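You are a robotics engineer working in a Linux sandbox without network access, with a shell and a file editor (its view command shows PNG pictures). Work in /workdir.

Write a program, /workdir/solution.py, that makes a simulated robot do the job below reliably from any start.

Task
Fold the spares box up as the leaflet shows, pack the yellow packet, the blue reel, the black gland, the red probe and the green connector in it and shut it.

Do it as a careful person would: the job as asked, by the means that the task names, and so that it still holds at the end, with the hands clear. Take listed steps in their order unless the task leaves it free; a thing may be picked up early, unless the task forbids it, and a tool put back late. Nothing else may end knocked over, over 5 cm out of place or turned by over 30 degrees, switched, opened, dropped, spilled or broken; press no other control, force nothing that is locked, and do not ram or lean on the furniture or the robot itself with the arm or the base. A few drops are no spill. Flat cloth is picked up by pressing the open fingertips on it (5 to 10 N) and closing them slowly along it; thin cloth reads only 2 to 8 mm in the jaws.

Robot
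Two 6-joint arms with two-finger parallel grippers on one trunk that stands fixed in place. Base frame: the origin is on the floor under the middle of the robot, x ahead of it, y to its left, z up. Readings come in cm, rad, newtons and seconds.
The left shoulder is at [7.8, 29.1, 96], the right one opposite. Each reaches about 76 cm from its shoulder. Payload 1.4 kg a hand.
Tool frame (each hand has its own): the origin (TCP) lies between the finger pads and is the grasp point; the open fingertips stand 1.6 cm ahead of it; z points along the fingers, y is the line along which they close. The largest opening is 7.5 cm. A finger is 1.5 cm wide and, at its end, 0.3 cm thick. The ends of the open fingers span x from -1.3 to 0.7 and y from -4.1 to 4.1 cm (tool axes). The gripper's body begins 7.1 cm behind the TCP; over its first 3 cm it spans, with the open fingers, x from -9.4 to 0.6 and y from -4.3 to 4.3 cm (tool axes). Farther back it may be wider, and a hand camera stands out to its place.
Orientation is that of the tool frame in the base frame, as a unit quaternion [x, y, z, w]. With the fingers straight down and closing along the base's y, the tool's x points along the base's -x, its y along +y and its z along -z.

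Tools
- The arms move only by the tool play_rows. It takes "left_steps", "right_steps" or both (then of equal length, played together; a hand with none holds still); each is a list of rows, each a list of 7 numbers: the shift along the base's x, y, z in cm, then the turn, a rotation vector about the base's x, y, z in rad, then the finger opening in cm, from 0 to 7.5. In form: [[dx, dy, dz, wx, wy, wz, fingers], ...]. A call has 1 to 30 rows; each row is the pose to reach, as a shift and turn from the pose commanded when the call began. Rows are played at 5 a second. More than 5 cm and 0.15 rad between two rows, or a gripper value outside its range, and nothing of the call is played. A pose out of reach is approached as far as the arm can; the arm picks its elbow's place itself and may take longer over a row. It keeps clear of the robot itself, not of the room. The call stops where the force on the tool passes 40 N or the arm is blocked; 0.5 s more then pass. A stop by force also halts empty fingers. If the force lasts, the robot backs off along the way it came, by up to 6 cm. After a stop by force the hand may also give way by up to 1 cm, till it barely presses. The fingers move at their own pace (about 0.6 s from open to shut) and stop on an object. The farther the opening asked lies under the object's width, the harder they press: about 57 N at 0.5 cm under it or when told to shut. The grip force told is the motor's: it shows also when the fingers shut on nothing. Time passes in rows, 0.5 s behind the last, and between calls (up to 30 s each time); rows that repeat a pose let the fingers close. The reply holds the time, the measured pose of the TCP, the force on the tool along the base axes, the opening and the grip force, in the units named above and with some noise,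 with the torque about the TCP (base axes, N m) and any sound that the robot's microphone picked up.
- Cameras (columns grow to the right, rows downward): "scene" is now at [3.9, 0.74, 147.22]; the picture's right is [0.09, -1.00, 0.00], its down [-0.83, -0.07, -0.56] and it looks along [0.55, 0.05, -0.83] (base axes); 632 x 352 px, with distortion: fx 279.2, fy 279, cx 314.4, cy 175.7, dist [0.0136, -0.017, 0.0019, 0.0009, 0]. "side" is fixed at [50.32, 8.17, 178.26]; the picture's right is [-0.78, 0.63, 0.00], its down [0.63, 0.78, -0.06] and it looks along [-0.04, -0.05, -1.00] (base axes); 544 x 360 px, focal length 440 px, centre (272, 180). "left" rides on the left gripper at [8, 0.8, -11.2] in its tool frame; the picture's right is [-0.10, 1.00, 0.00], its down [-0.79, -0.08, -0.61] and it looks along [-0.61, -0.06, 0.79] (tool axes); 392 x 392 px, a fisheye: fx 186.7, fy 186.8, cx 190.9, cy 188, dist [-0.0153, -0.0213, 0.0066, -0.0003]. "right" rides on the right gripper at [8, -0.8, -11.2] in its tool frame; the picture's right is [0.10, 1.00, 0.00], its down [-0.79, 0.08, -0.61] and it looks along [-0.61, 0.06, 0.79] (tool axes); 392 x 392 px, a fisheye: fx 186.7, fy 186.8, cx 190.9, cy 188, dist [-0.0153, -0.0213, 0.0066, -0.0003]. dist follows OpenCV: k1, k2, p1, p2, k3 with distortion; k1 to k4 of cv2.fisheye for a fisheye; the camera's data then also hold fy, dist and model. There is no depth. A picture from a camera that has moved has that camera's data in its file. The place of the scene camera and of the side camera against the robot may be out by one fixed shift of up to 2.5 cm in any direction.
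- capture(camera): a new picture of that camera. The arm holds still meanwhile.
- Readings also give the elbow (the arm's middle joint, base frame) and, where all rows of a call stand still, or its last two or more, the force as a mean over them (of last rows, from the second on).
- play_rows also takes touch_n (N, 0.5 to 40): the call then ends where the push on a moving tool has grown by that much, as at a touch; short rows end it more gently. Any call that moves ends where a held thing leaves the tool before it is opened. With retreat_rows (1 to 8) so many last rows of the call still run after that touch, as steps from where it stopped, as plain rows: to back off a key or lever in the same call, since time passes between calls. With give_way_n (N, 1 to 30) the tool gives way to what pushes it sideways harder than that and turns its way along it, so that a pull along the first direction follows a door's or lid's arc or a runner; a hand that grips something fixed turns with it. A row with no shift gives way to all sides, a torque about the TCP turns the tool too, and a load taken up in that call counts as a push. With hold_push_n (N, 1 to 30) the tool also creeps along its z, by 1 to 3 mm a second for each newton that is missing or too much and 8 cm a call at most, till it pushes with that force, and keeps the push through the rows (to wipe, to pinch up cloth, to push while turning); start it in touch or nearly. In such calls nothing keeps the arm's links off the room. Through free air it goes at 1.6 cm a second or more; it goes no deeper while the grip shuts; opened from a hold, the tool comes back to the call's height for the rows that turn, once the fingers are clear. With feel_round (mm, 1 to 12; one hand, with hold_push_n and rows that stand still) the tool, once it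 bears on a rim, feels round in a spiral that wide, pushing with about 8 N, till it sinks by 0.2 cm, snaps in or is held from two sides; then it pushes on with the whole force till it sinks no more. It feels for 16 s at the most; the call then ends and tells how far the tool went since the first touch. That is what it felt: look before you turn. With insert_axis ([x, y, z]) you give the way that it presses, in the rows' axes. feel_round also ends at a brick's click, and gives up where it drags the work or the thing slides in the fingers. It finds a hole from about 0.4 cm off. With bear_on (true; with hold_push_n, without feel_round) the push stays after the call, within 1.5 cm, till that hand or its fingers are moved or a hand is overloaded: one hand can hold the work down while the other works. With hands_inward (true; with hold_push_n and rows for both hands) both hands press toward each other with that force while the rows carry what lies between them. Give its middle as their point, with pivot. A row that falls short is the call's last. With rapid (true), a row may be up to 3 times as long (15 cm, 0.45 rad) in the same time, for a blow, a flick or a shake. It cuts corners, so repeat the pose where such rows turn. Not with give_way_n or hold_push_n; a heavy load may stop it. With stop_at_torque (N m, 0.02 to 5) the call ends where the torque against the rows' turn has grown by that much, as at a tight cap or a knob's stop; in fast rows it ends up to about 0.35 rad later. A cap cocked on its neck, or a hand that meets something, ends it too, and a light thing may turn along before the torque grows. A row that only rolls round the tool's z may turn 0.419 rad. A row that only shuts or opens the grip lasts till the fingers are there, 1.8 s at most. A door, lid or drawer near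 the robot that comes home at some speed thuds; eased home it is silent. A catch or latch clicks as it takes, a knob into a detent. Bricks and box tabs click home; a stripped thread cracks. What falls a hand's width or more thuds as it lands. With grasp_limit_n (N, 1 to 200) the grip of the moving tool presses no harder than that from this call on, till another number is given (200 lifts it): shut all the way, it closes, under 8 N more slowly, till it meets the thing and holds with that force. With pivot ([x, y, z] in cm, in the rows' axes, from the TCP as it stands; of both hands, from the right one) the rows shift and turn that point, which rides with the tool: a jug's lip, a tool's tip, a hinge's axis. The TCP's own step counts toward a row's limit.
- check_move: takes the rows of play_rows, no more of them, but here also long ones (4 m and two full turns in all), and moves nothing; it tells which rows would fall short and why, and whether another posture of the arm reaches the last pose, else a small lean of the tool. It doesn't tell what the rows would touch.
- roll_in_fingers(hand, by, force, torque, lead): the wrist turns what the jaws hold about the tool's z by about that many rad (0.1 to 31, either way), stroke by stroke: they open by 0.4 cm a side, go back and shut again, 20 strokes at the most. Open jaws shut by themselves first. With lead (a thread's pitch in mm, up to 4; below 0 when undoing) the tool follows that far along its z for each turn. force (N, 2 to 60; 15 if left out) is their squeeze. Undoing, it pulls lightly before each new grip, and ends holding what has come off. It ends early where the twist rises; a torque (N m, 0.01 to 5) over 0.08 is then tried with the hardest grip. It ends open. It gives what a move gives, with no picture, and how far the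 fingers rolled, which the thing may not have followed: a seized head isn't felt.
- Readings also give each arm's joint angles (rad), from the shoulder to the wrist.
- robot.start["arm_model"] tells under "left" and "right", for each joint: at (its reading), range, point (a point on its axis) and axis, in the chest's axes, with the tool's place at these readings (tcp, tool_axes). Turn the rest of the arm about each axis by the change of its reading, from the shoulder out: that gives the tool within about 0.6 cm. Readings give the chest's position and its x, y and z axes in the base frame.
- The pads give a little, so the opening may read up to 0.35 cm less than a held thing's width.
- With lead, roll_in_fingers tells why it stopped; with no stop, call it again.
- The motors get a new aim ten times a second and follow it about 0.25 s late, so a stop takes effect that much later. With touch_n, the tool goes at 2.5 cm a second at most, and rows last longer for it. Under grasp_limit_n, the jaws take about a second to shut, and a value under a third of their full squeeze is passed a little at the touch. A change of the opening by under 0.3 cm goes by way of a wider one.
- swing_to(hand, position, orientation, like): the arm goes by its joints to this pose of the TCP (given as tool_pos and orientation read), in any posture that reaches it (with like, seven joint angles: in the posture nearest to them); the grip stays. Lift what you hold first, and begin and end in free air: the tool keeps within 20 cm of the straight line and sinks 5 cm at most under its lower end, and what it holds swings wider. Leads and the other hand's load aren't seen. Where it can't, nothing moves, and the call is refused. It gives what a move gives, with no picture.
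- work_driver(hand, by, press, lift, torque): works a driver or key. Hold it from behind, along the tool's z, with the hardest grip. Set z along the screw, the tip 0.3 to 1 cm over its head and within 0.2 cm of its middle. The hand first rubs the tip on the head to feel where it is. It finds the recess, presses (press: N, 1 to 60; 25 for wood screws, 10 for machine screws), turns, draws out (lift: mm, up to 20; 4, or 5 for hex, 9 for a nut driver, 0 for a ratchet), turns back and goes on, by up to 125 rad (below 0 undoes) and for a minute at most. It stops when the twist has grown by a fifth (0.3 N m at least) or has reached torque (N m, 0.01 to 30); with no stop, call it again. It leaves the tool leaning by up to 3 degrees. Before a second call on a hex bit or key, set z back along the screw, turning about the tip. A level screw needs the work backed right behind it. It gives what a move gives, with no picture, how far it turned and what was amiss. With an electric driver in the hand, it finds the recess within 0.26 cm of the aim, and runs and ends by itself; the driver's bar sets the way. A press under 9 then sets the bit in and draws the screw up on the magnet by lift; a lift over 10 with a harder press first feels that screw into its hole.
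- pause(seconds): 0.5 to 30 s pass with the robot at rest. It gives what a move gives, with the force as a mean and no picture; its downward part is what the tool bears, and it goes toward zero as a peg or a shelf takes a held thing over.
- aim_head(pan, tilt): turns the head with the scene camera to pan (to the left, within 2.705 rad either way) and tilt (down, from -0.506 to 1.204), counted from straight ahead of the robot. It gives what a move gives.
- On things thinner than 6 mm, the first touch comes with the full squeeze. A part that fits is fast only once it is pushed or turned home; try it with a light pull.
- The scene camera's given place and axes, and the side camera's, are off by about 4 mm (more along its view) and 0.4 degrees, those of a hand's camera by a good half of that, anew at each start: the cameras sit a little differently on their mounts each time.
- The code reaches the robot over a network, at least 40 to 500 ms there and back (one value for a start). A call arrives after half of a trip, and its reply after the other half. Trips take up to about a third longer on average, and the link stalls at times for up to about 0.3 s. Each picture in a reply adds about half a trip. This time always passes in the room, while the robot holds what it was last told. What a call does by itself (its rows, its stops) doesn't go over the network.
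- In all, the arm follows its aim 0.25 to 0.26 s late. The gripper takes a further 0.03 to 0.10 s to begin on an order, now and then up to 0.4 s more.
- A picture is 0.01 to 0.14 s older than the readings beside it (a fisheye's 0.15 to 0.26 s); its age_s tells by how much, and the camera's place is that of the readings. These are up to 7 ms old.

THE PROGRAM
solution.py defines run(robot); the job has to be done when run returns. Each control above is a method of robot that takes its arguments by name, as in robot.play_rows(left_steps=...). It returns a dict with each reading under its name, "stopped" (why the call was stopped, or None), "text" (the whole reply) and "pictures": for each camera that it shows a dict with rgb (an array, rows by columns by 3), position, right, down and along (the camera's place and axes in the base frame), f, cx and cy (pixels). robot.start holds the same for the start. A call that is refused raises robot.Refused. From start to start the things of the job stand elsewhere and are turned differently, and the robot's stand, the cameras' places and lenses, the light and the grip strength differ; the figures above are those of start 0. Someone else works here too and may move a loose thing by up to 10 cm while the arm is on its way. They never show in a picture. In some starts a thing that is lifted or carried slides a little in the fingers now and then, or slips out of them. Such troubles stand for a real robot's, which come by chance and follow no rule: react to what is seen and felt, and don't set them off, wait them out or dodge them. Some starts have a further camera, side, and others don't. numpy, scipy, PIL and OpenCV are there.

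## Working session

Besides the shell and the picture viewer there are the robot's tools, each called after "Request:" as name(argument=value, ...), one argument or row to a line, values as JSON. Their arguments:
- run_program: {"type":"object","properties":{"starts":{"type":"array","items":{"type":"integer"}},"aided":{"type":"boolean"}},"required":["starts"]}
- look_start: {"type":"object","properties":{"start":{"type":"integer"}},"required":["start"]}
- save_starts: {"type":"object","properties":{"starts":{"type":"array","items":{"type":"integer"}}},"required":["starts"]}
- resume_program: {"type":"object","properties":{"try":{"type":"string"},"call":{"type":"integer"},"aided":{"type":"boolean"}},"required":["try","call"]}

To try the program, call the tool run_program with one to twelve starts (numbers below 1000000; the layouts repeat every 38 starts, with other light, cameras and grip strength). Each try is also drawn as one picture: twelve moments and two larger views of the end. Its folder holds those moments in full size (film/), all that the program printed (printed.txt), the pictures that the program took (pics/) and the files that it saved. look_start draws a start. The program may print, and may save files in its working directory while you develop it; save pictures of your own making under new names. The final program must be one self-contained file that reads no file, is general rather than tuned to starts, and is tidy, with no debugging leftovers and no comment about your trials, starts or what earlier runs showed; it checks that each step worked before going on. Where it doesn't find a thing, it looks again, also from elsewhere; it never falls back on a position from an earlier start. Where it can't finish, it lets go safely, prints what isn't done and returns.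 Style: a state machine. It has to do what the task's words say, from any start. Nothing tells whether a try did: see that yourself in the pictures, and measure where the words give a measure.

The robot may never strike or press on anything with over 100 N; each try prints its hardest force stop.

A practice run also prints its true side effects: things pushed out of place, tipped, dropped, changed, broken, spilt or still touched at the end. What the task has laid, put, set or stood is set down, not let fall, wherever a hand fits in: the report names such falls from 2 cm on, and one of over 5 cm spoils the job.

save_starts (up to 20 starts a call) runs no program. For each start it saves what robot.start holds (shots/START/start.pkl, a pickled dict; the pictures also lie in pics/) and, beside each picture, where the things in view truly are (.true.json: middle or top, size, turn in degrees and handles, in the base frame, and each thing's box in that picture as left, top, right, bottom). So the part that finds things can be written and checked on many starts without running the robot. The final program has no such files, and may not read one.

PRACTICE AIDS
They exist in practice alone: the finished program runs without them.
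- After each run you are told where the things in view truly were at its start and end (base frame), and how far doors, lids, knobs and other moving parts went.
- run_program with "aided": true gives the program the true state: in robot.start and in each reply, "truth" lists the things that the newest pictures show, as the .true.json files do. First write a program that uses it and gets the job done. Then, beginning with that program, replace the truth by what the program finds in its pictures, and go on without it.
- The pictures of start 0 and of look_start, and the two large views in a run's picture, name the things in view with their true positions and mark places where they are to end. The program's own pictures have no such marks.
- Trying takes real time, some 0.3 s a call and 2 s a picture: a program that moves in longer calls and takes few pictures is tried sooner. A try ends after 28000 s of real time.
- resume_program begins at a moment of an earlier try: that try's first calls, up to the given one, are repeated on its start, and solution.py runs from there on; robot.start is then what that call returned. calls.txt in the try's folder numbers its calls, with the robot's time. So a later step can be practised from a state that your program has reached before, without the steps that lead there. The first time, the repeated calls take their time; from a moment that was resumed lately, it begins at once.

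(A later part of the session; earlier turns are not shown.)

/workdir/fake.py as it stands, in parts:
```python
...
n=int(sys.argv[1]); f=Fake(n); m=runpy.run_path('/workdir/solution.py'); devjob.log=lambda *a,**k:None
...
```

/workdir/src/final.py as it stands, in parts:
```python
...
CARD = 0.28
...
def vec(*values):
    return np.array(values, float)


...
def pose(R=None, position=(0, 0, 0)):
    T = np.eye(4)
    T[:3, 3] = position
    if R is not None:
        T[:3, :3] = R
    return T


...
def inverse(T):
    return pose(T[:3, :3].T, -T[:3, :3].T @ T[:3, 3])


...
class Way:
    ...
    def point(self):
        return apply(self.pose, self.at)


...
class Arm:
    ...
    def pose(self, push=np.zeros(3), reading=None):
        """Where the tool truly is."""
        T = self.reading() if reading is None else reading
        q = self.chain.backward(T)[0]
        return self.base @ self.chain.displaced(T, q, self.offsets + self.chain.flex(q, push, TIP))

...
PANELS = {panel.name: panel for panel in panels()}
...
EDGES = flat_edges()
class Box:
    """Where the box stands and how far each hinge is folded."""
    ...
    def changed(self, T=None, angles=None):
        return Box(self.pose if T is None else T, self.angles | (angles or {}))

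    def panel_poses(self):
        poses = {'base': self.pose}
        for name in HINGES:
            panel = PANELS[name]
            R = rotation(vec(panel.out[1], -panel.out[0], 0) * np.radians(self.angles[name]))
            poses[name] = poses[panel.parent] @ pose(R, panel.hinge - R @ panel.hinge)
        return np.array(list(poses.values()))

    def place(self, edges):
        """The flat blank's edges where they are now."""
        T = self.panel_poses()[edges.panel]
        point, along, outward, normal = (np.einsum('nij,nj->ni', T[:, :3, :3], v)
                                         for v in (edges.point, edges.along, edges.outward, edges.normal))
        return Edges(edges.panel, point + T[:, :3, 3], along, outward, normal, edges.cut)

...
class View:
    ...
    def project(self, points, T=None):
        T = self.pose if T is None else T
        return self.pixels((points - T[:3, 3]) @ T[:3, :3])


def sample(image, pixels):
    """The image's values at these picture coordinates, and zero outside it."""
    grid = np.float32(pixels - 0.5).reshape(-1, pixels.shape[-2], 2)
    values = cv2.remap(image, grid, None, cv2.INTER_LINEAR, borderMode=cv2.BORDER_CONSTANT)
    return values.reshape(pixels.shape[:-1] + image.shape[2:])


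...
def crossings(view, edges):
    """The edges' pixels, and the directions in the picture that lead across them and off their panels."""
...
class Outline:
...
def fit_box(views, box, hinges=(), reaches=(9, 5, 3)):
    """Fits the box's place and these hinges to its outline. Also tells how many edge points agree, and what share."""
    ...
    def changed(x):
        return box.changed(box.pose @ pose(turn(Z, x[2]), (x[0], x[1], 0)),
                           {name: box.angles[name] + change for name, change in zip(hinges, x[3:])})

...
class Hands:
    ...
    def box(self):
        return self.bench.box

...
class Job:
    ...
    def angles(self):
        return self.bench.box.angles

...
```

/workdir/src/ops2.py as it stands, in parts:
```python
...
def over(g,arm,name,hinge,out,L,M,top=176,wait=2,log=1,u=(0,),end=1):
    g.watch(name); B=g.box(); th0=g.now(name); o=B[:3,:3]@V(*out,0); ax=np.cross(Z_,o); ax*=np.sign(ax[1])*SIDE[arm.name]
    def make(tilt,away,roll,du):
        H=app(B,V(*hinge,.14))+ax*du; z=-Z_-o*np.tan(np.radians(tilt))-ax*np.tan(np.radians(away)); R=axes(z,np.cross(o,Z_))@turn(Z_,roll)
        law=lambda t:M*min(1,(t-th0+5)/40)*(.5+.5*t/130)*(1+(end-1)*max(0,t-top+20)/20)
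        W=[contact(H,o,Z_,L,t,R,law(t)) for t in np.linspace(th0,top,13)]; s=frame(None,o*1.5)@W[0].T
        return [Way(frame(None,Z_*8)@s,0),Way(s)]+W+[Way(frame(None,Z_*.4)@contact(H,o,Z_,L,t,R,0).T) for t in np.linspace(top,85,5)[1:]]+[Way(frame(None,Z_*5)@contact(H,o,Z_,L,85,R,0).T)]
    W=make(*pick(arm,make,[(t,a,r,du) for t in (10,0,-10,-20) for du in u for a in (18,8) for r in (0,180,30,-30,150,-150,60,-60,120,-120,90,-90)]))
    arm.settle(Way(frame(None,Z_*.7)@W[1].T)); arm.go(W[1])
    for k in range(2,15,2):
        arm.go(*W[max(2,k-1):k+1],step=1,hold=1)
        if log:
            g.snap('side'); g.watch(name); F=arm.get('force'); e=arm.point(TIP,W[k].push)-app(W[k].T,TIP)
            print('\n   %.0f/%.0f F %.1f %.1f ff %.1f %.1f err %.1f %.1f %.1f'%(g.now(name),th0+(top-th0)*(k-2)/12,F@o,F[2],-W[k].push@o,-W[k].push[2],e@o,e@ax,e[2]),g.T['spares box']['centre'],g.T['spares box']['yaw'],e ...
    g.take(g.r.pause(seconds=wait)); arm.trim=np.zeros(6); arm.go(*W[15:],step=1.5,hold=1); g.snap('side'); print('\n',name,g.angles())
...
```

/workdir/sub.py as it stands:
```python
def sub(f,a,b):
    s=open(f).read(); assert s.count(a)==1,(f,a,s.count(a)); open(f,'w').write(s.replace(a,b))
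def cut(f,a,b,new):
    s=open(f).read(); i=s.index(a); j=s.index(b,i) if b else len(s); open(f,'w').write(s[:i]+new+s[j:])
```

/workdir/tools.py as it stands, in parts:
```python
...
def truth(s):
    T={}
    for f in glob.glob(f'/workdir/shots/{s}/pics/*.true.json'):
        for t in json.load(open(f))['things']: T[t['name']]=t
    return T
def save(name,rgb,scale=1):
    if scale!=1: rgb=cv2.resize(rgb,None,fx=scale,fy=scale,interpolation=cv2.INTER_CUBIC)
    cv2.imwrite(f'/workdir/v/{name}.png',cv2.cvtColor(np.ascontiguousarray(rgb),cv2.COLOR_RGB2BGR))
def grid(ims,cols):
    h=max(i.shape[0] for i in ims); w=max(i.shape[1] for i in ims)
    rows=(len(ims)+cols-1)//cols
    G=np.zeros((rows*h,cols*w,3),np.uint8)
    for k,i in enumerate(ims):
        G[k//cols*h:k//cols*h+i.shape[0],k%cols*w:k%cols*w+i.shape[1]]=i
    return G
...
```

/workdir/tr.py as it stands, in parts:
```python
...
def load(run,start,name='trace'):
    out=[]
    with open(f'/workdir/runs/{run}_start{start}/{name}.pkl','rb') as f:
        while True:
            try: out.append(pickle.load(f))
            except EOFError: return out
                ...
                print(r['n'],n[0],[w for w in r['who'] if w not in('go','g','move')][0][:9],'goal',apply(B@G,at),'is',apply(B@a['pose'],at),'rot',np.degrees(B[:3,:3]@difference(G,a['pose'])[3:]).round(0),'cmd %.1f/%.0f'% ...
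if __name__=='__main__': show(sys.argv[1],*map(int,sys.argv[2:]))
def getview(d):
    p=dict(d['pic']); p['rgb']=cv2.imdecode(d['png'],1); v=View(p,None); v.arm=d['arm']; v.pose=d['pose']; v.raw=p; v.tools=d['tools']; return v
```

View /workdir/v/a.png

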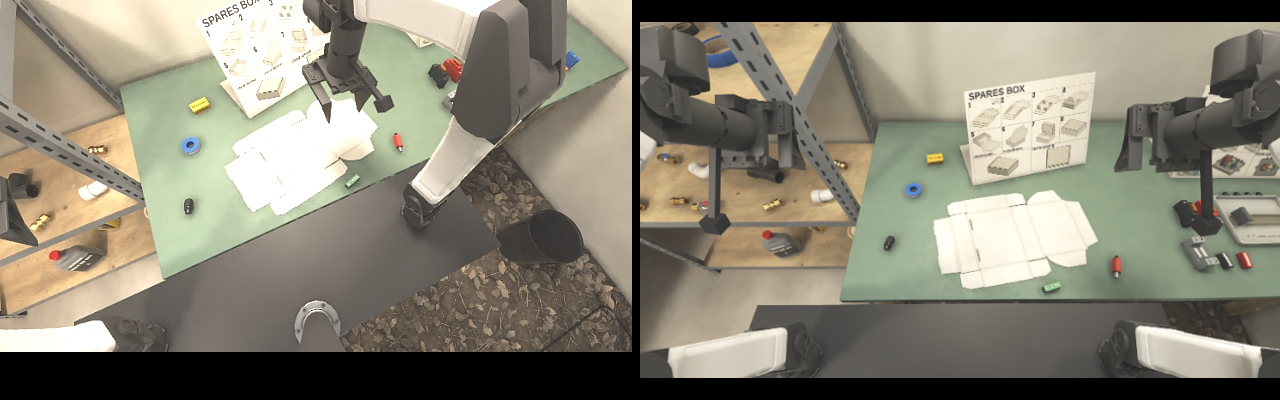

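```bash
cd /workdir && cat fake.py; cat sub.py; python3 - <<'E'
import tools,numpy as np
for s in range(38):
    T=tools.truth(s); b=T['spares box']
    print(s,b['centre'][:2],round(b['yaw']%360),' '.join('%s(%.0f,%.0f)'%(n[0] if n[0]!='b' else n[:3],*T[n]['centre'][:2]) if n in T else n[:3]+'?' for n in('yellow packet','blue reel','black gland','red probe','green connector')))
E
```

```text
"offline dry run: kinematic robot, scripted box"
import sys,runpy,os; sys.path.insert(0,'/workdir/src')
import tools, devjob
from devjob import *
class Fake:
    class Refused(Exception): pass
    def __init__(s,n):
        s.start=tools.start(n); s.st={k:v for k,v in s.start.items() if k!='pictures'}; s.T=T=tools.truth(n)
        for k in TN.values(): T[k]=dict(name=k,now=0,pivot=[0,0,0],centre=[0,0,0])
        s.st['truth']=list(T.values()); s.start['truth']=s.st['truth']
    def reply(s,**k): s.st['clock']+=.4; return dict(s.st,stopped=None,text='',**k)
    def play_rows(s,**kw):
        for h in ('left','right'):
            rows=kw.get(h+'_steps')
            if rows:
                a=np.array([[0]*7]+rows); assert len(rows)<=30 and np.linalg.norm(np.diff(a[:,:3],axis=0),axis=1).max()<5.01
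                r=rows[-1]; s.st[h+'_tool_pos']=list(np.array(s.st[h+'_tool_pos'])+r[:3]); s.st[h+'_finger_gap']=max(r[6],1)
                s.st[h+'_orientation']=list((Rotation.from_rotvec(r[3:6])*Rotation.from_quat(s.st[h+'_orientation'])).as_quat()); n=len(rows)
        s.st['clock']+=n/5+.5; return s.reply()
    def capture(s,camera): return s.reply(pictures={camera:s.start['pictures'].get(camera)})
    def pause(s,seconds): s.st['clock']+=seconds; return s.reply()
    def swing_to(s,hand,position,orientation,like=None): s.st[hand+'_tool_pos']=position; s.st[hand+'_orientation']=orientation; return s.reply()
    def aim_head(s,**k): return s.reply()
n=int(sys.argv[1]); f=Fake(n); m=runpy.run_path('/workdir/solution.py'); devjob.log=lambda *a,**k:None
def setang(**k):
    for h,v in k.items(): f.T[TN[h]]['now']=v
def after(name,fn):
    o=getattr(Hands,name)
    def g(s,*a): r=o(s,*a); fn(s,*a); return r
    setattr(Hands,name,g)
after('drag',lambda s,G:f.T['spares box'].update(centre=[*G[:2,3],72.1],yaw=bearing(G[:,0])))
after('pinch_up',lambda s,a,n,t:setang(**{n:t+15}))
after('push_over',lambda s,a,n,*r:setang(**{n:53 if n=='flap' else 88}))
after('fold_ear',lambda s,a,n:setang(**{n:92}))
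after('lock_front',lambda s:setattr(s.rig,'clicks',1) or setang(**{'front wall':90,'wall top':90,'inner wall':90}))
after('raise_lid',lambda s:setang(**{'back wall':35,'lid':8})); after('tuck_flap',lambda s,*a:setang(**{'back wall':90,'lid':90}))
after('pick',lambda s,a,p,*r:setattr(f,'held',(p,r)))
after('put',lambda s,a,w,h:(s.bench.room.__imul__(norm(PLAN-w.point)>7),f.T[f.held[0].name].update(centre=list(w.point),yaw=bearing(-w.pose[:,0])-f.held[1][0]-90*(f.T[f.held[0].name]['size'][0]<f.T[f.held[0].name]['size'][1])),P('    at',w.point)))
def cal(s,ov):
    s.box=Box(truebox()); E=s.front_edge
    if len(sys.argv)>2:
        for arm in s.rig.arms: print([round(arm.margin([looking(vec(x,y*arm.side,z),apply(s.box.pose,(0,6,0)),az*arm.side)]),1) for x,y,z,az in s.STATIONS])
    P(s.front_edge,s.left_edge,s.leaflet); return True
Bench.calibrate=cal
def fb(s):
    v=s.overview(); s.box=Box(truebox()); s.map_table(v); return v
_mt=Bench.map_table
def mt(s,v):
    if s.room is not None: return
    _mt(s,v); y=s.rig.horizon[0]; s.rig.horizon=y,np.where(abs(y)<22,s.leaflet,99)
Bench.map_table=mt
Bench.find_blank=fb
_go=Rig.move
def mv(s,paths,*a,**k):
    for arm,p in paths.items():
        p=[w for w in p if w.pose is not None]
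        if p:
            t=arm.trim; arm.trim=np.zeros(6); m=arm.margin(p); arm.trim=t
            if m<.3: P('      margin',arm.name,'%.1f'%m,[f.name for f in traceback.extract_stack()[-5:-1] if f.name not in ('g','go')])
    return _go(s,paths,*a,**k)
Rig.move=mv
def look(s,*h): s.watch(); s.box=Box(truebox(),trueangles())
Bench.look=look
m['run'](f)
def sub(f,a,b):
    s=open(f).read(); assert s.count(a)==1,(f,a,s.count(a)); open(f,'w').write(s.replace(a,b))
def cut(f,a,b,new):
    s=open(f).read(); i=s.index(a); j=s.index(b,i) if b else len(s); open(f,'w').write(s[:i]+new+s[j:])
0 [45.8, 1.1] 172 y(36,30) blu(48,30) bla(63,19) r(74,-30) g(65,-28)
1 [50.7, 3.8] 169 y(45,30) blu(33,27) bla(42,21) r(42,-36) g(59,-34)
2 [32.4, -1.7] 174 y(46,29) blu(54,12) bla(30,34) r(55,-27) g(49,-15)
3 [47.5, -8.0] 172 y(48,22) blu(68,26) bla(39,31) r(49,-45) g(64,-26)
4 [45.5, 9.5] 178 y(31,34) blu(39,44) bla(28,24) r(30,-20) g(55,-29)
5 [50.6, 13.8] 197 y(39,38) blu(63,36) bla(49,40) r(70,-17) g(63,-26)
6 [48.1, -3.0] 191 y(51,32) blu(41,26) bla(59,17) r(38,-41) g(42,-34)
7 [38.3, -11.1] 190 y(68,8) blu(55,15) bla(36,21) r(29,-44) g(23,-25)
8 [41.7, 4.4] 180 y(47,37) blu(33,33) bla(50,28) r(30,-31) g(41,-34)
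9 [49.0, 10.4] 185 y(58,35) blu(49,37) bla(39,34) r(31,2) g(47,-26)
10 [49.7, 1.1] 205 y(55,31) blu(62,21) bla(42,27) r(40,-31) g(63,-38)
11 [47.8, 9.5] 215 y(66,26) blu(56,36) bla(64,39) r(44,-29) g(64,-28)
12 [50.8, 4.6] 175 y(41,28) blu(75,37) bla(51,30) r(41,-31) g(70,-31)
13 [41.4, 0.0] 193 y(22,8) blu(43,26) bla(34,24) r(29,-33) g(38,-34)
14 [45.1, 1.4] 150 y(38,35) blu(62,20) bla(54,32) r(51,-39) g(65,-9)
15 [46.5, -10.3] 331 y(43,20) blu(35,21) bla(48,28) r(45,-52) g(51,-34)
16 [46.2, -10.8] 170 y(36,22) blu(52,20) bla(59,22) r(56,-42) g(42,-54)
17 [43.7, -1.8] 158 y(54,31) blu(57,18) bla(37,21) r(50,-35) g(57,-33)
18 [42.1, 3.6] 147 y(22,14) blu(26,22) bla(53,28) r(30,-46) g(62,-24)
19 [39.4, 7.4] 160 y(59,41) blu(44,36) bla(24,26) r(30,-32) g(40,-29)
20 [45.8, -5.1] 177 y(66,15) blu(39,20) bla(32,16) r(33,-39) g(41,-43)
21 [40.3, -6.9] 185 y(37,17) blu(34,25) bla(29,16) r(66,-35) g(28,-27)
22 [42.6, 1.8] 163 y(58,25) blu(46,30) bla(26,32) r(27,-39) g(51,-30)
23 [44.6, 3.8] 210 y(37,30) blu(60,34) bla(37,38) r(51,-29) g(63,-35)
24 [44.0, -2.8] 176 y(46,21) blu(34,25) bla(33,16) r(26,-44) g(50,-40)
25 [38.1, 1.7] 155 y(33,27) blu(50,31) bla(58,-6) r(51,-37) g(39,-30)
26 [35.8, 6.0] 176 y(42,29) blu(53,26) bla(36,41) r(50,-25) g(37,-40)
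27 [47.9, 10.5] 190 y(34,35) blu(65,38) bla(49,35) r(54,-30) g(46,-38)
28 [45.1, -7.0] 158 y(47,17) blu(59,16) bla(64,6) r(26,-29) g(58,-28)
29 [45.7, -9.7] 187 y(57,13) blu(61,21) bla(39,24) r(63,-42) g(33,-25)
30 [37.3, -3.8] 168 y(36,25) blu(57,13) bla(54,25) r(35,-57) g(29,-40)
31 [41.7, -1.0] 153 y(41,25) blu(63,15) bla(52,21) r(52,-20) g(57,-30)
32 [44.3, 5.6] 174 y(28,7) blu(57,26) bla(45,34) r(45,-39) g(37,-30)
33 [39.9, 2.1] 184 y(37,27) blu(60,27) bla(34,36) r(53,-44) g(60,-18)
34 [39.2, 4.3] 157 y(28,38) blu(43,31) bla(21,26) r(55,-22) g(41,-35)
35 [47.0, 6.9] 202 y(57,37) blu(66,37) bla(62,28) r(61,-35) g(71,-25)
36 [50.0, -20.2] 332 y(64,20) blu(42,6) bla(41,20) r(43,-53) g(33,-41)
37 [35.7, 1.3] 179 y(53,17) blu(49,30) bla(29,26) r(48,-31) g(55,-7)
```

```bash
cd /workdir
python3 - <<'E'
from tr import *
import tools,glob
L=[r for r in load('058',33,'log') if r['kind']=='look']
print([(i,r['hinges']) for i,r in enumerate(L)])
def crop(v,box,size=(400,300)):
    px=v.project(box.place(EDGES).point); lo=px.min(0)-12; hi=px.max(0)+12
    c=(lo+hi)/2; s=max((hi-lo)/size); M=np.array([[s,0,c[0]-s*size[0]/2],[0,s,c[1]-s*size[1]/2]])
    return cv2.warpAffine(v.raw['rgb'],M,size,flags=cv2.WARP_INVERSE_MAP|cv2.INTER_CUBIC)
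ims=[]
for i in (5,11,20,len(L)-1):
    r=L[i]; box=Box(*r['true']); ims+=[crop(getview(d),box) for d in r['views']]
tools.save('a',tools.grid(ims,3))
print(sum(len([r for r in load(*f.split('/')[-2].split('_start'),'log') if r['kind']=='look']) for f in glob.glob('/workdir/runs/05[678]*/log.pkl')),glob.glob('/workdir/runs/05[678]*/log.pkl'))
E
```

```text
[(0, ()), (1, ('wall top', 'inner wall')), (2, ('wall top', 'inner wall')), (3, ('wall top', 'inner wall')), (4, ('left side',)), (5, ('right side',)), (6, ('left side', 'left front ear', 'left back ear')), (7, ('right side', 'right front ear', 'right back ear')), (8, ()), (9, ('left back ear', 'right back ear', 'wall top')), (10, ('right back ear', 'wall top')), (11, ('left front ear', 'right front ear', 'wall top')), (12, ('front wall', 'wall top', 'inner wall')), (13, ('front wall', 'wall top', 'inner wall', 'back wall', 'lid', 'flap', 'left side', 'left front ear', 'left back ear', 'left wing', 'right side', 'right front ear', 'right back ear', 'right wing')), (14, ('front wall', 'wall top', 'inner wall', 'back wall', 'lid', 'flap', 'left side', 'left front ear', 'left back ear', 'left wing', 'right side', 'right front ear', 'right back ear', 'right wing')), (15, ('right wing',)), (16, ('right wing',)), (17, ('flap',)), (18, ('left wing',)), (19, ('right wing',)), (20, ('flap',)), (21, ('back wall', 'lid')), (22, ('back wall', 'lid')), (23, ('back wall', 'lid')), (24, ()), (25, ()), (26, ()), (27, ()), (28, ()), (29, ()), (30, ('front wall', 'wall top', 'inner wall', 'back wall', 'lid', 'flap', 'left side', 'left front ear', 'left back ear', 'left wing', 'right side', 'right front ear', 'right back ear', 'right wing')), (31, ('back wall', 'lid', 'flap'))]
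546 ['/workdir/runs/057_start8/log.pkl', '/workdir/runs/057_start33/log.pkl', '/workdir/runs/058_start14/log.pkl', '/workdir/runs/057_start15/log.pkl', '/workdir/runs/057_start1/log.pkl', '/workdir/runs/056_start8/log.pkl', '/workdir/runs/056_start1/log.pkl', '/workdir/runs/058_start1/log.pkl', '/workdir/runs/056_start20/log.pkl', '/workdir/runs/056_start33/log.pkl', '/workdir/runs/058_start20/log.pkl', '/workdir/runs/056_start15/log.pkl', '/workdir/runs/058_start7/log.pkl', '/workdir/runs/057_start14/log.pkl', '/workdir/runs/058_start33/log.pkl', '/workdir/runs/058_start15/log.pkl', '/workdir/runs/056_start14/log.pkl', '/workdir/runs/057_start20/log.pkl', '/workdir/runs/058_start8/log.pkl']
```

View /workdir/v/a.png

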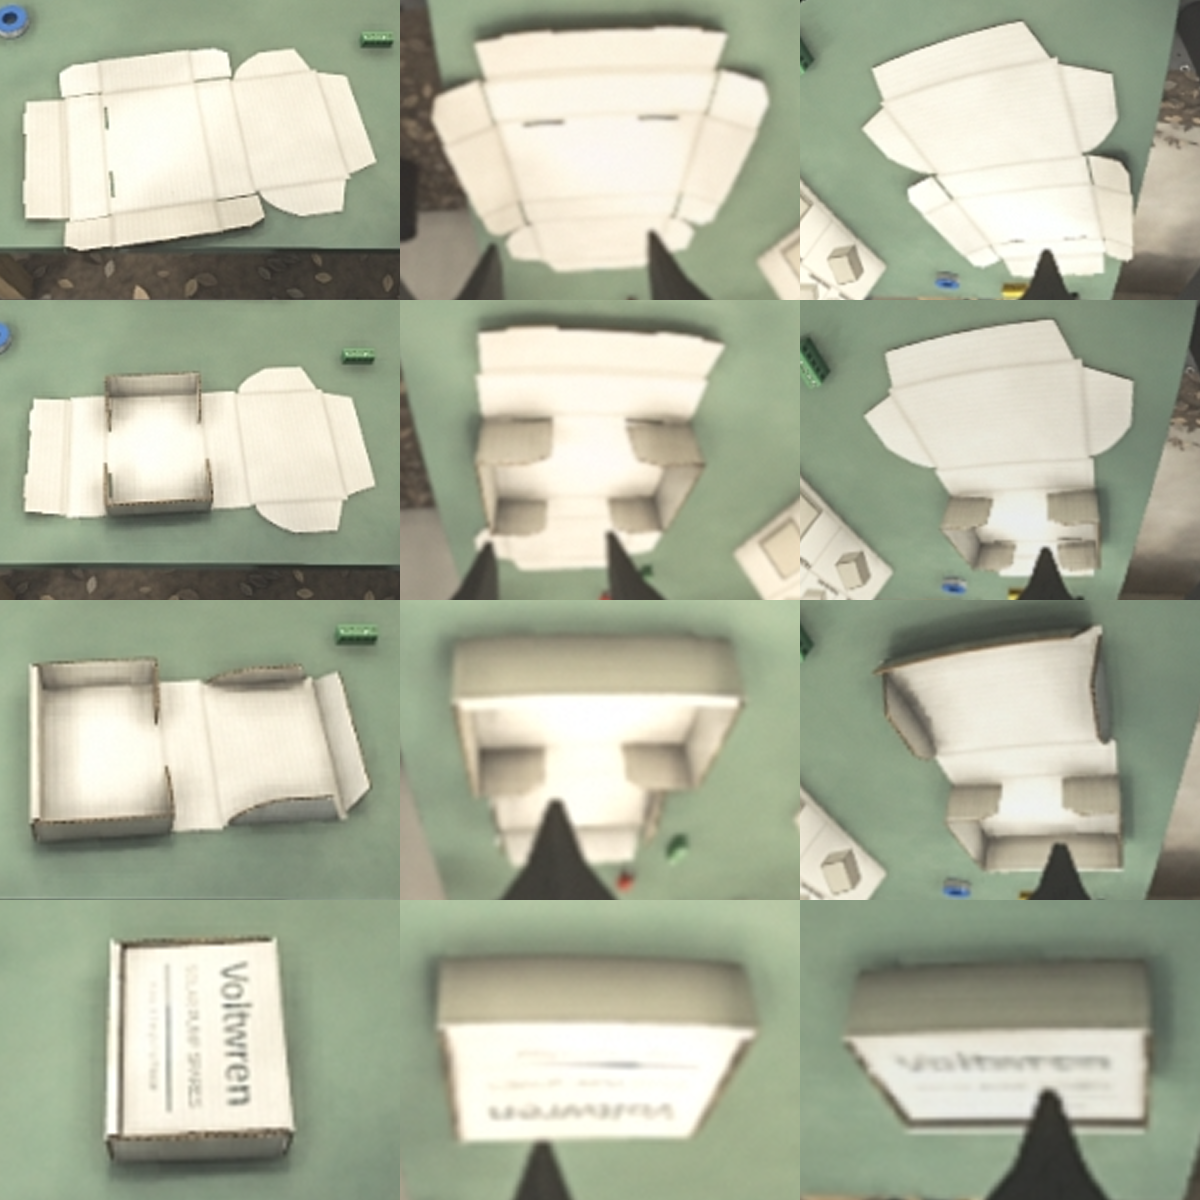

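```bash
cd /workdir && cat > mv.py <<'E'
"measure dev"
from tr import *
import glob,time
BLANK=np.zeros((500,300),np.uint8)
for number,panel in enumerate(PANELS.values()):
    cv2.fillPoly(BLANK,[np.int32(np.round((np.array(panel.outline)+(15,20))*10))],number+1)
def hidden(box_poses,eye,points,own):
    R,t=box_poses[:,:3,:3],box_poses[:,:3,3]
    e=np.einsum('pi,pij->pj',eye-t,R)[:,None]; p=(points[None]-t[:,None])@R
    dz=p[...,2]-CARD/2
    share=dz/(p[...,2]-e[...,2]+1e-9)
    hit=p+(e-p)*share[...,None]
    c=np.clip(np.int32((hit[...,:2]+(15,20))*10+.5),0,(299,499))
    on=BLANK[c[...,1],c[...,0]]==np.arange(1,len(R)+1)[:,None]
    return (on&(share>0)&(share<1)&(np.abs(dz)>0.2)).any(0)
PAR=dict(l=.10,p=.05,r=.08,base=.45,tab=.6,w=1.0)
def prep(v):
    light=v.light+.05
    v.feat=np.dstack([np.log(light),v.pink/light,np.float32(v.table),np.float32(v.light>.33)]).astype(np.float32)
def score(box,views,edges=EDGES,detail=False):
    E=box.place(edges); T=box.panel_poses(); total=0; out=[]
    for v in views:
        px,across=crossings(v,E)
        f=sample(v.feat,px[:,None]+across[:,None]*(vec(-2.2,-1,0,1,2.2)*PAR['w'])[:,None])
        step=np.hypot((f[:,3,0]-f[:,1,0])/PAR['l'],(f[:,3,1]-f[:,1,1])/PAR['p'])
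        ridge=(np.minimum(f[:,0,0],f[:,4,0])-f[:,2,0])/PAR['r']
        s=np.maximum(step,ridge*1.5); s=s/(1+s)
        ok=(np.maximum(f[:,0,3],f[:,1,3])>.9)
        vis=~hidden(T,v.pose[:3,3],E.point,E.panel)
        val=ok*(vis*np.where(E.cut,s-PAR['base'],0.5*np.maximum(s-PAR['base'],0))-PAR['tab']*f[:,0,2])
        total+=val.sum(); out.append((px,val,vis))
    return out if detail else total
def looks(pat='05[678]*'):
    for f in sorted(glob.glob('/workdir/runs/%s/log.pkl'%pat)):
        run,st=f.split('/')[-2].split('_start')
        for i,r in enumerate(load(run,st,'log')):
            if r['kind']=='look': r['id']=(run,int(st),i); yield r
def views_of(r):
    V=[getview(d) for d in r['views']]
    for v in V: prep(v)
    return V
if __name__=='__main__':
    from collections import defaultdict
    err=defaultdict(list); t=time.time(); n=0
    for r in looks('058*'):
        if not 0<len(r['hinges'])<5: continue
        V=views_of(r); box=Box(*r['true']); box=fit_box(V,box)[0]
        for h in r['hinges']:
            a=box.angles[h]; A=np.arange(-20 if 'ear' in h else 0,125,2.5)
            S=[score(box.changed(None,{h:x}),V) for x in A]; b=A[np.argmax(S)]; n+=len(A)
            err[h].append(b-a)
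            if abs(b-a)>6: print(r['id'],h,'true %.0f got %.0f'%(a,b),'%.0f vs %.0f'%(max(S),score(box,V)))
    for h,e in err.items(): e=np.array(e); g=e[abs(e)<=6]; print(h,len(e),'bias %.1f sd %.1f out %d'%(g.mean(),g.std(),len(e)-len(g)))
    print((time.time()-t)/n*1000,'ms')
E
time python3 mv.py
```

```text
('058', 1, 20) right front ear true 91 got 0 288 vs 284
('058', 14, 21) left wing true 92 got 122 252 vs 241
('058', 15, 33) front wall true 90 got 98 238 vs 212
('058', 15, 33) wall top true 78 got 85 232 vs 212
('058', 15, 33) inner wall true 101 got 108 229 vs 212
('058', 15, 34) front wall true 90 got 98 245 vs 222
('058', 15, 34) wall top true 85 got 92 242 vs 222
('058', 15, 35) left wing true 1 got 8 188 vs 186
('058', 15, 37) right wing true 1 got 8 193 vs 188
('058', 15, 42) right wing true 91 got 120 204 vs 198
('058', 15, 43) flap true 65 got 58 176 vs 156
('058', 33, 15) right back ear true 91 got 85 296 vs 292
('058', 33, 23) left wing true 101 got 122 229 vs 215
('058', 33, 25) flap true 64 got 58 200 vs 192
('058', 8, 19) front wall true 90 got 102 217 vs 209
('058', 8, 19) wall top true 76 got 82 233 vs 209
('058', 8, 19) inner wall true 103 got 110 226 vs 209
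('058', 8, 20) front wall true 90 got 100 222 vs 211
('058', 8, 20) wall top true 84 got 90 234 vs 211
('058', 8, 20) inner wall true 96 got 102 230 vs 211
('058', 8, 27) left wing true 88 got 122 222 vs 209
('058', 8, 29) flap true 64 got 52 177 vs 153
wall top 55 bias 0.1 sd 1.6 out 4
inner wall 33 bias 0.8 sd 2.2 out 3
left side 23 bias 1.4 sd 1.7 out 0
right side 15 bias 0.6 sd 1.2 out 0
left front ear 14 bias 0.5 sd 1.6 out 0
left back ear 14 bias 0.8 sd 2.4 out 0
right front ear 17 bias -0.9 sd 1.7 out 1
right back ear 19 bias -0.2 sd 2.7 out 1
front wall 14 bias -0.4 sd 1.2 out 4
right wing 13 bias 0.8 sd 2.1 out 2
flap 12 bias -0.8 sd 2.0 out 3
left wing 6 bias 0.9 sd 1.1 out 4
back wall 16 bias -0.9 sd 0.9 out 0
lid 16 bias 0.0 sd 0.6 out 0
16.01828173149064 ms/workdir/mv.py:13: RuntimeWarning: invalid value encountered in cast
  c=np.clip(np.int32((hit[...,:2]+(15,20))*10+.5),0,(299,499))

real	3m42.856s
user	3m39.688s
sys	0m0.353s
```

```bash
cd /workdir && cat > vis.py <<'E'
from mv import *
import tools
def crop(v,boxes,size=(500,400),cols=((255,0,0),(0,0,255),(0,160,0))):
    px=v.project(boxes[0].place(EDGES).point); lo=px.min(0)-10; hi=px.max(0)+10
    c=(lo+hi)/2; s=max((hi-lo)/size); o=c-s*np.array(size)/2; M=np.array([[s,0,o[0]-.5+s/2],[0,s,o[1]-.5+s/2]])
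    im=cv2.warpAffine(v.raw['rgb'],M,size,flags=cv2.WARP_INVERSE_MAP|cv2.INTER_CUBIC)
    for b,col in zip(boxes,cols):
        E=b.place(EDGES); vis=~hidden(b.panel_poses(),v.pose[:3,3],E.point,E.panel)
        for p in (v.project(E.point[vis])-o)/s: cv2.circle(im,tuple(np.int32(p)),1,col,-1)
    return im
def get(run,st,i): return load(run,st,'log')[i]
if __name__=='__main__':
    ims=[]
    for k,ch in ((('058',8,19),{}),(('058',8,29),{})):
        r=get(*k); V=views_of(r); box=Box(*r['true']); fit=fit_box(V,box)[0]; print(inverse(box.pose)@fit.pose[:,3])
        ims+=[crop(v,[box,fit.changed(None,ch)]) for v in V]
    tools.save('a',tools.grid(ims,3))
E
python3 vis.py 2>/dev/null
```

```text
[ 0.12 -0.05  0.    1.  ]
[ 0.1  -0.05  0.    1.  ]
```

View /workdir/v/a.png

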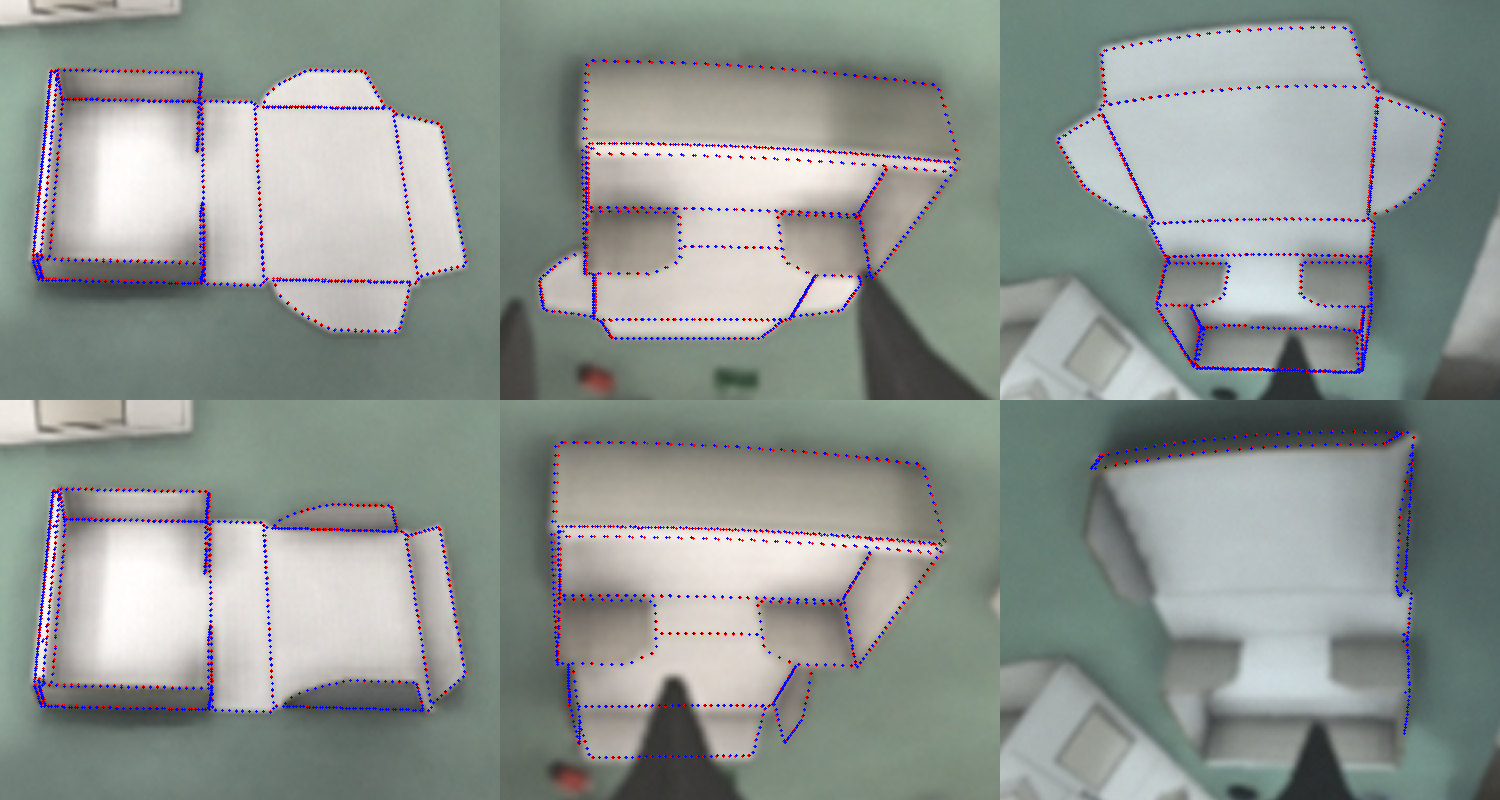

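```bash
cd /workdir && python3 - <<'E'
from sub import *
cut('mv.py','BLANK=np.zeros','PAR=dict','''BLANK=np.zeros((len(PANELS),520,310),np.uint8)
for mask,panel in zip(BLANK,PANELS.values()):
    cv2.fillPoly(mask,[np.int32(np.round((np.array(panel.outline)+(15.5,21))*10))],1)
def hidden(T,eye,points,own):
    R,t=T[:,:3,:3],T[:,None,:3,3]
    e,p=(eye-t)@R,(points-t)@R
    numbers=np.arange(len(T))[:,None]; out=False
    for level in (0,CARD):
        share=(p[...,2]-level)/(p[...,2]-e[...,2]+1e-9)
        c=np.clip((p[...,:2]+(e-p)[...,:2]*share[...,None]+(15.55,21.05))*10,0,(309,519)).astype(int)
        out=out|((BLANK[numbers,c[...,1],c[...,0]]>0)&(share>PAR['near'])&(share<1))
    return (out&(numbers!=own)).any(0)
''')
sub('mv.py','w=1.0)','w=1.0,near=.006)')
sub('mv.py',"for r in looks('058*'):\n        if not 0<len(r['hinges'])<5: continue","for r in looks('058*'):\n        if not 0<len(r['hinges'])<5 or not (set(r['hinges'])&{'flap','left wing','right wing','front wall','right front ear'}): continue")
sub('mv.py',"125,2.5)","130,2.5)")
E
time python3 mv.py; python3 -m cProfile -s tottime -o /tmp/prof - <<'E' 2>/dev/null
E
python3 - <<'E'
from mv import *
import cProfile,pstats
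r=next(looks('058_start8')); V=views_of(r); box=Box(*r['true']); print(len(EDGES.point))
cProfile.run('for i in range(100): score(box,V)','/tmp/prof'); pstats.Stats('/tmp/prof').sort_stats('tottime').print_stats(8)
E
```

```text
('058', 14, 21) left wing true 92 got 122 232 vs 216
('058', 14, 27) flap true 101 got 110 185 vs 185
('058', 15, 33) wall top true 78 got 98 209 vs 200
('058', 15, 33) inner wall true 101 got 108 203 vs 200
('058', 15, 34) front wall true 90 got 100 214 vs 209
('058', 15, 34) wall top true 85 got 92 216 vs 209
('058', 15, 34) inner wall true 94 got 102 214 vs 209
('058', 15, 35) left wing true 1 got 8 173 vs 171
('058', 15, 37) right wing true 1 got 8 179 vs 174
('058', 15, 42) right wing true 91 got 122 182 vs 174
('058', 33, 23) left wing true 101 got 122 219 vs 202
('058', 8, 19) wall top true 76 got 85 203 vs 196
('058', 8, 19) inner wall true 103 got 110 203 vs 196
('058', 8, 20) front wall true 90 got 100 199 vs 199
('058', 8, 20) wall top true 84 got 90 201 vs 199
('058', 8, 20) inner wall true 96 got 102 206 vs 199
('058', 8, 27) left wing true 88 got 122 207 vs 192
right side 7 bias 0.4 sd 0.9 out 0
right front ear 17 bias -1.2 sd 2.0 out 0
right back ear 7 bias 0.8 sd 1.5 out 0
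left front ear 7 bias 0.6 sd 1.3 out 0
wall top 24 bias -0.8 sd 2.5 out 4
front wall 14 bias 0.6 sd 1.7 out 2
inner wall 14 bias -1.2 sd 2.4 out 4
right wing 13 bias 0.6 sd 2.4 out 2
flap 12 bias 0.3 sd 1.7 out 1
left wing 6 bias 0.9 sd 1.1 out 4
back wall 1 bias -2.8 sd 0.0 out 0
lid 1 bias 0.2 sd 0.0 out 0
22.541017757705145 ms
971
Tue Dec 22 01:42:30 2026    /tmp/prof

         85303 function calls in 2.050 seconds

   Ordered by: internal time
   List reduced from 71 to 8 due to restriction <8>

   ncalls  tottime  percall  cumtime  percall filename:lineno(function)
      300    1.025    0.003    1.220    0.004 /workdir/mv.py:7(hidden)
      100    0.138    0.001    2.043    0.020 /workdir/mv.py:20(score)
      900    0.136    0.000    0.266    0.000 /workdir/src/final.py:608(pixels)
      300    0.081    0.000    0.081    0.000 {remap}
      200    0.068    0.000    0.162    0.001 /workdir/src/final.py:566(panel_poses)
     2800    0.039    0.000    0.039    0.000 {Rodrigues}
      900    0.035    0.000    0.302    0.000 /workdir/src/final.py:624(project)


real	2m30.876s
user	2m26.123s
sys	0m0.423s
```

```bash
cd /workdir && python3 - <<'E'
from vis import *
ims=[]
for k,h in ((('058',33,23),'left wing'),(('058',8,27),'left wing')):
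    r=get(*k); V=views_of(r); box=Box(*r['true']); fit=fit_box(V,box)[0]
    n=list(PANELS).index(h)
    for a in (80,90,100,110,122,135):
        d=score(fit.changed(None,{h:a}),V,detail=True); print(a,[('%.0f/%.0f'%(val[EDGES.panel==n].sum(),val[EDGES.panel!=n].sum()),int(vis[EDGES.panel==n].sum())) for px,val,vis in d])
    ims+=[crop(v,[fit,fit.changed(None,{h:122})],cols=((255,0,0),(0,0,255))) for v in V]
tools.save('a',tools.grid(ims,3))
E
```

```text
80 [('-10/95', 48), ('-14/51', 38), ('-12/47', 48)]
90 [('0/95', 48), ('-4/51', 38), ('-2/47', 48)]
100 [('5/95', 48), ('-3/51', 38), ('7/47', 48)]
110 [('4/93', 48), ('-2/51', 38), ('3/47', 48)]
122 [('10/95', 48), ('5/52', 38), ('7/48', 48)]
135 [('11/93', 48), ('-1/51', 37), ('7/48', 48)]
80 [('4/95', 48), ('1/44', 38), ('5/40', 48)]
90 [('6/95', 48), ('1/44', 38), ('6/40', 48)]
100 [('1/95', 48), ('-4/44', 38), ('2/39', 48)]
110 [('5/92', 48), ('-3/44', 38), ('6/39', 48)]
122 [('11/95', 48), ('7/45', 38), ('8/41', 48)]
135 [('6/92', 48), ('3/43', 38), ('1/40', 48)]
```

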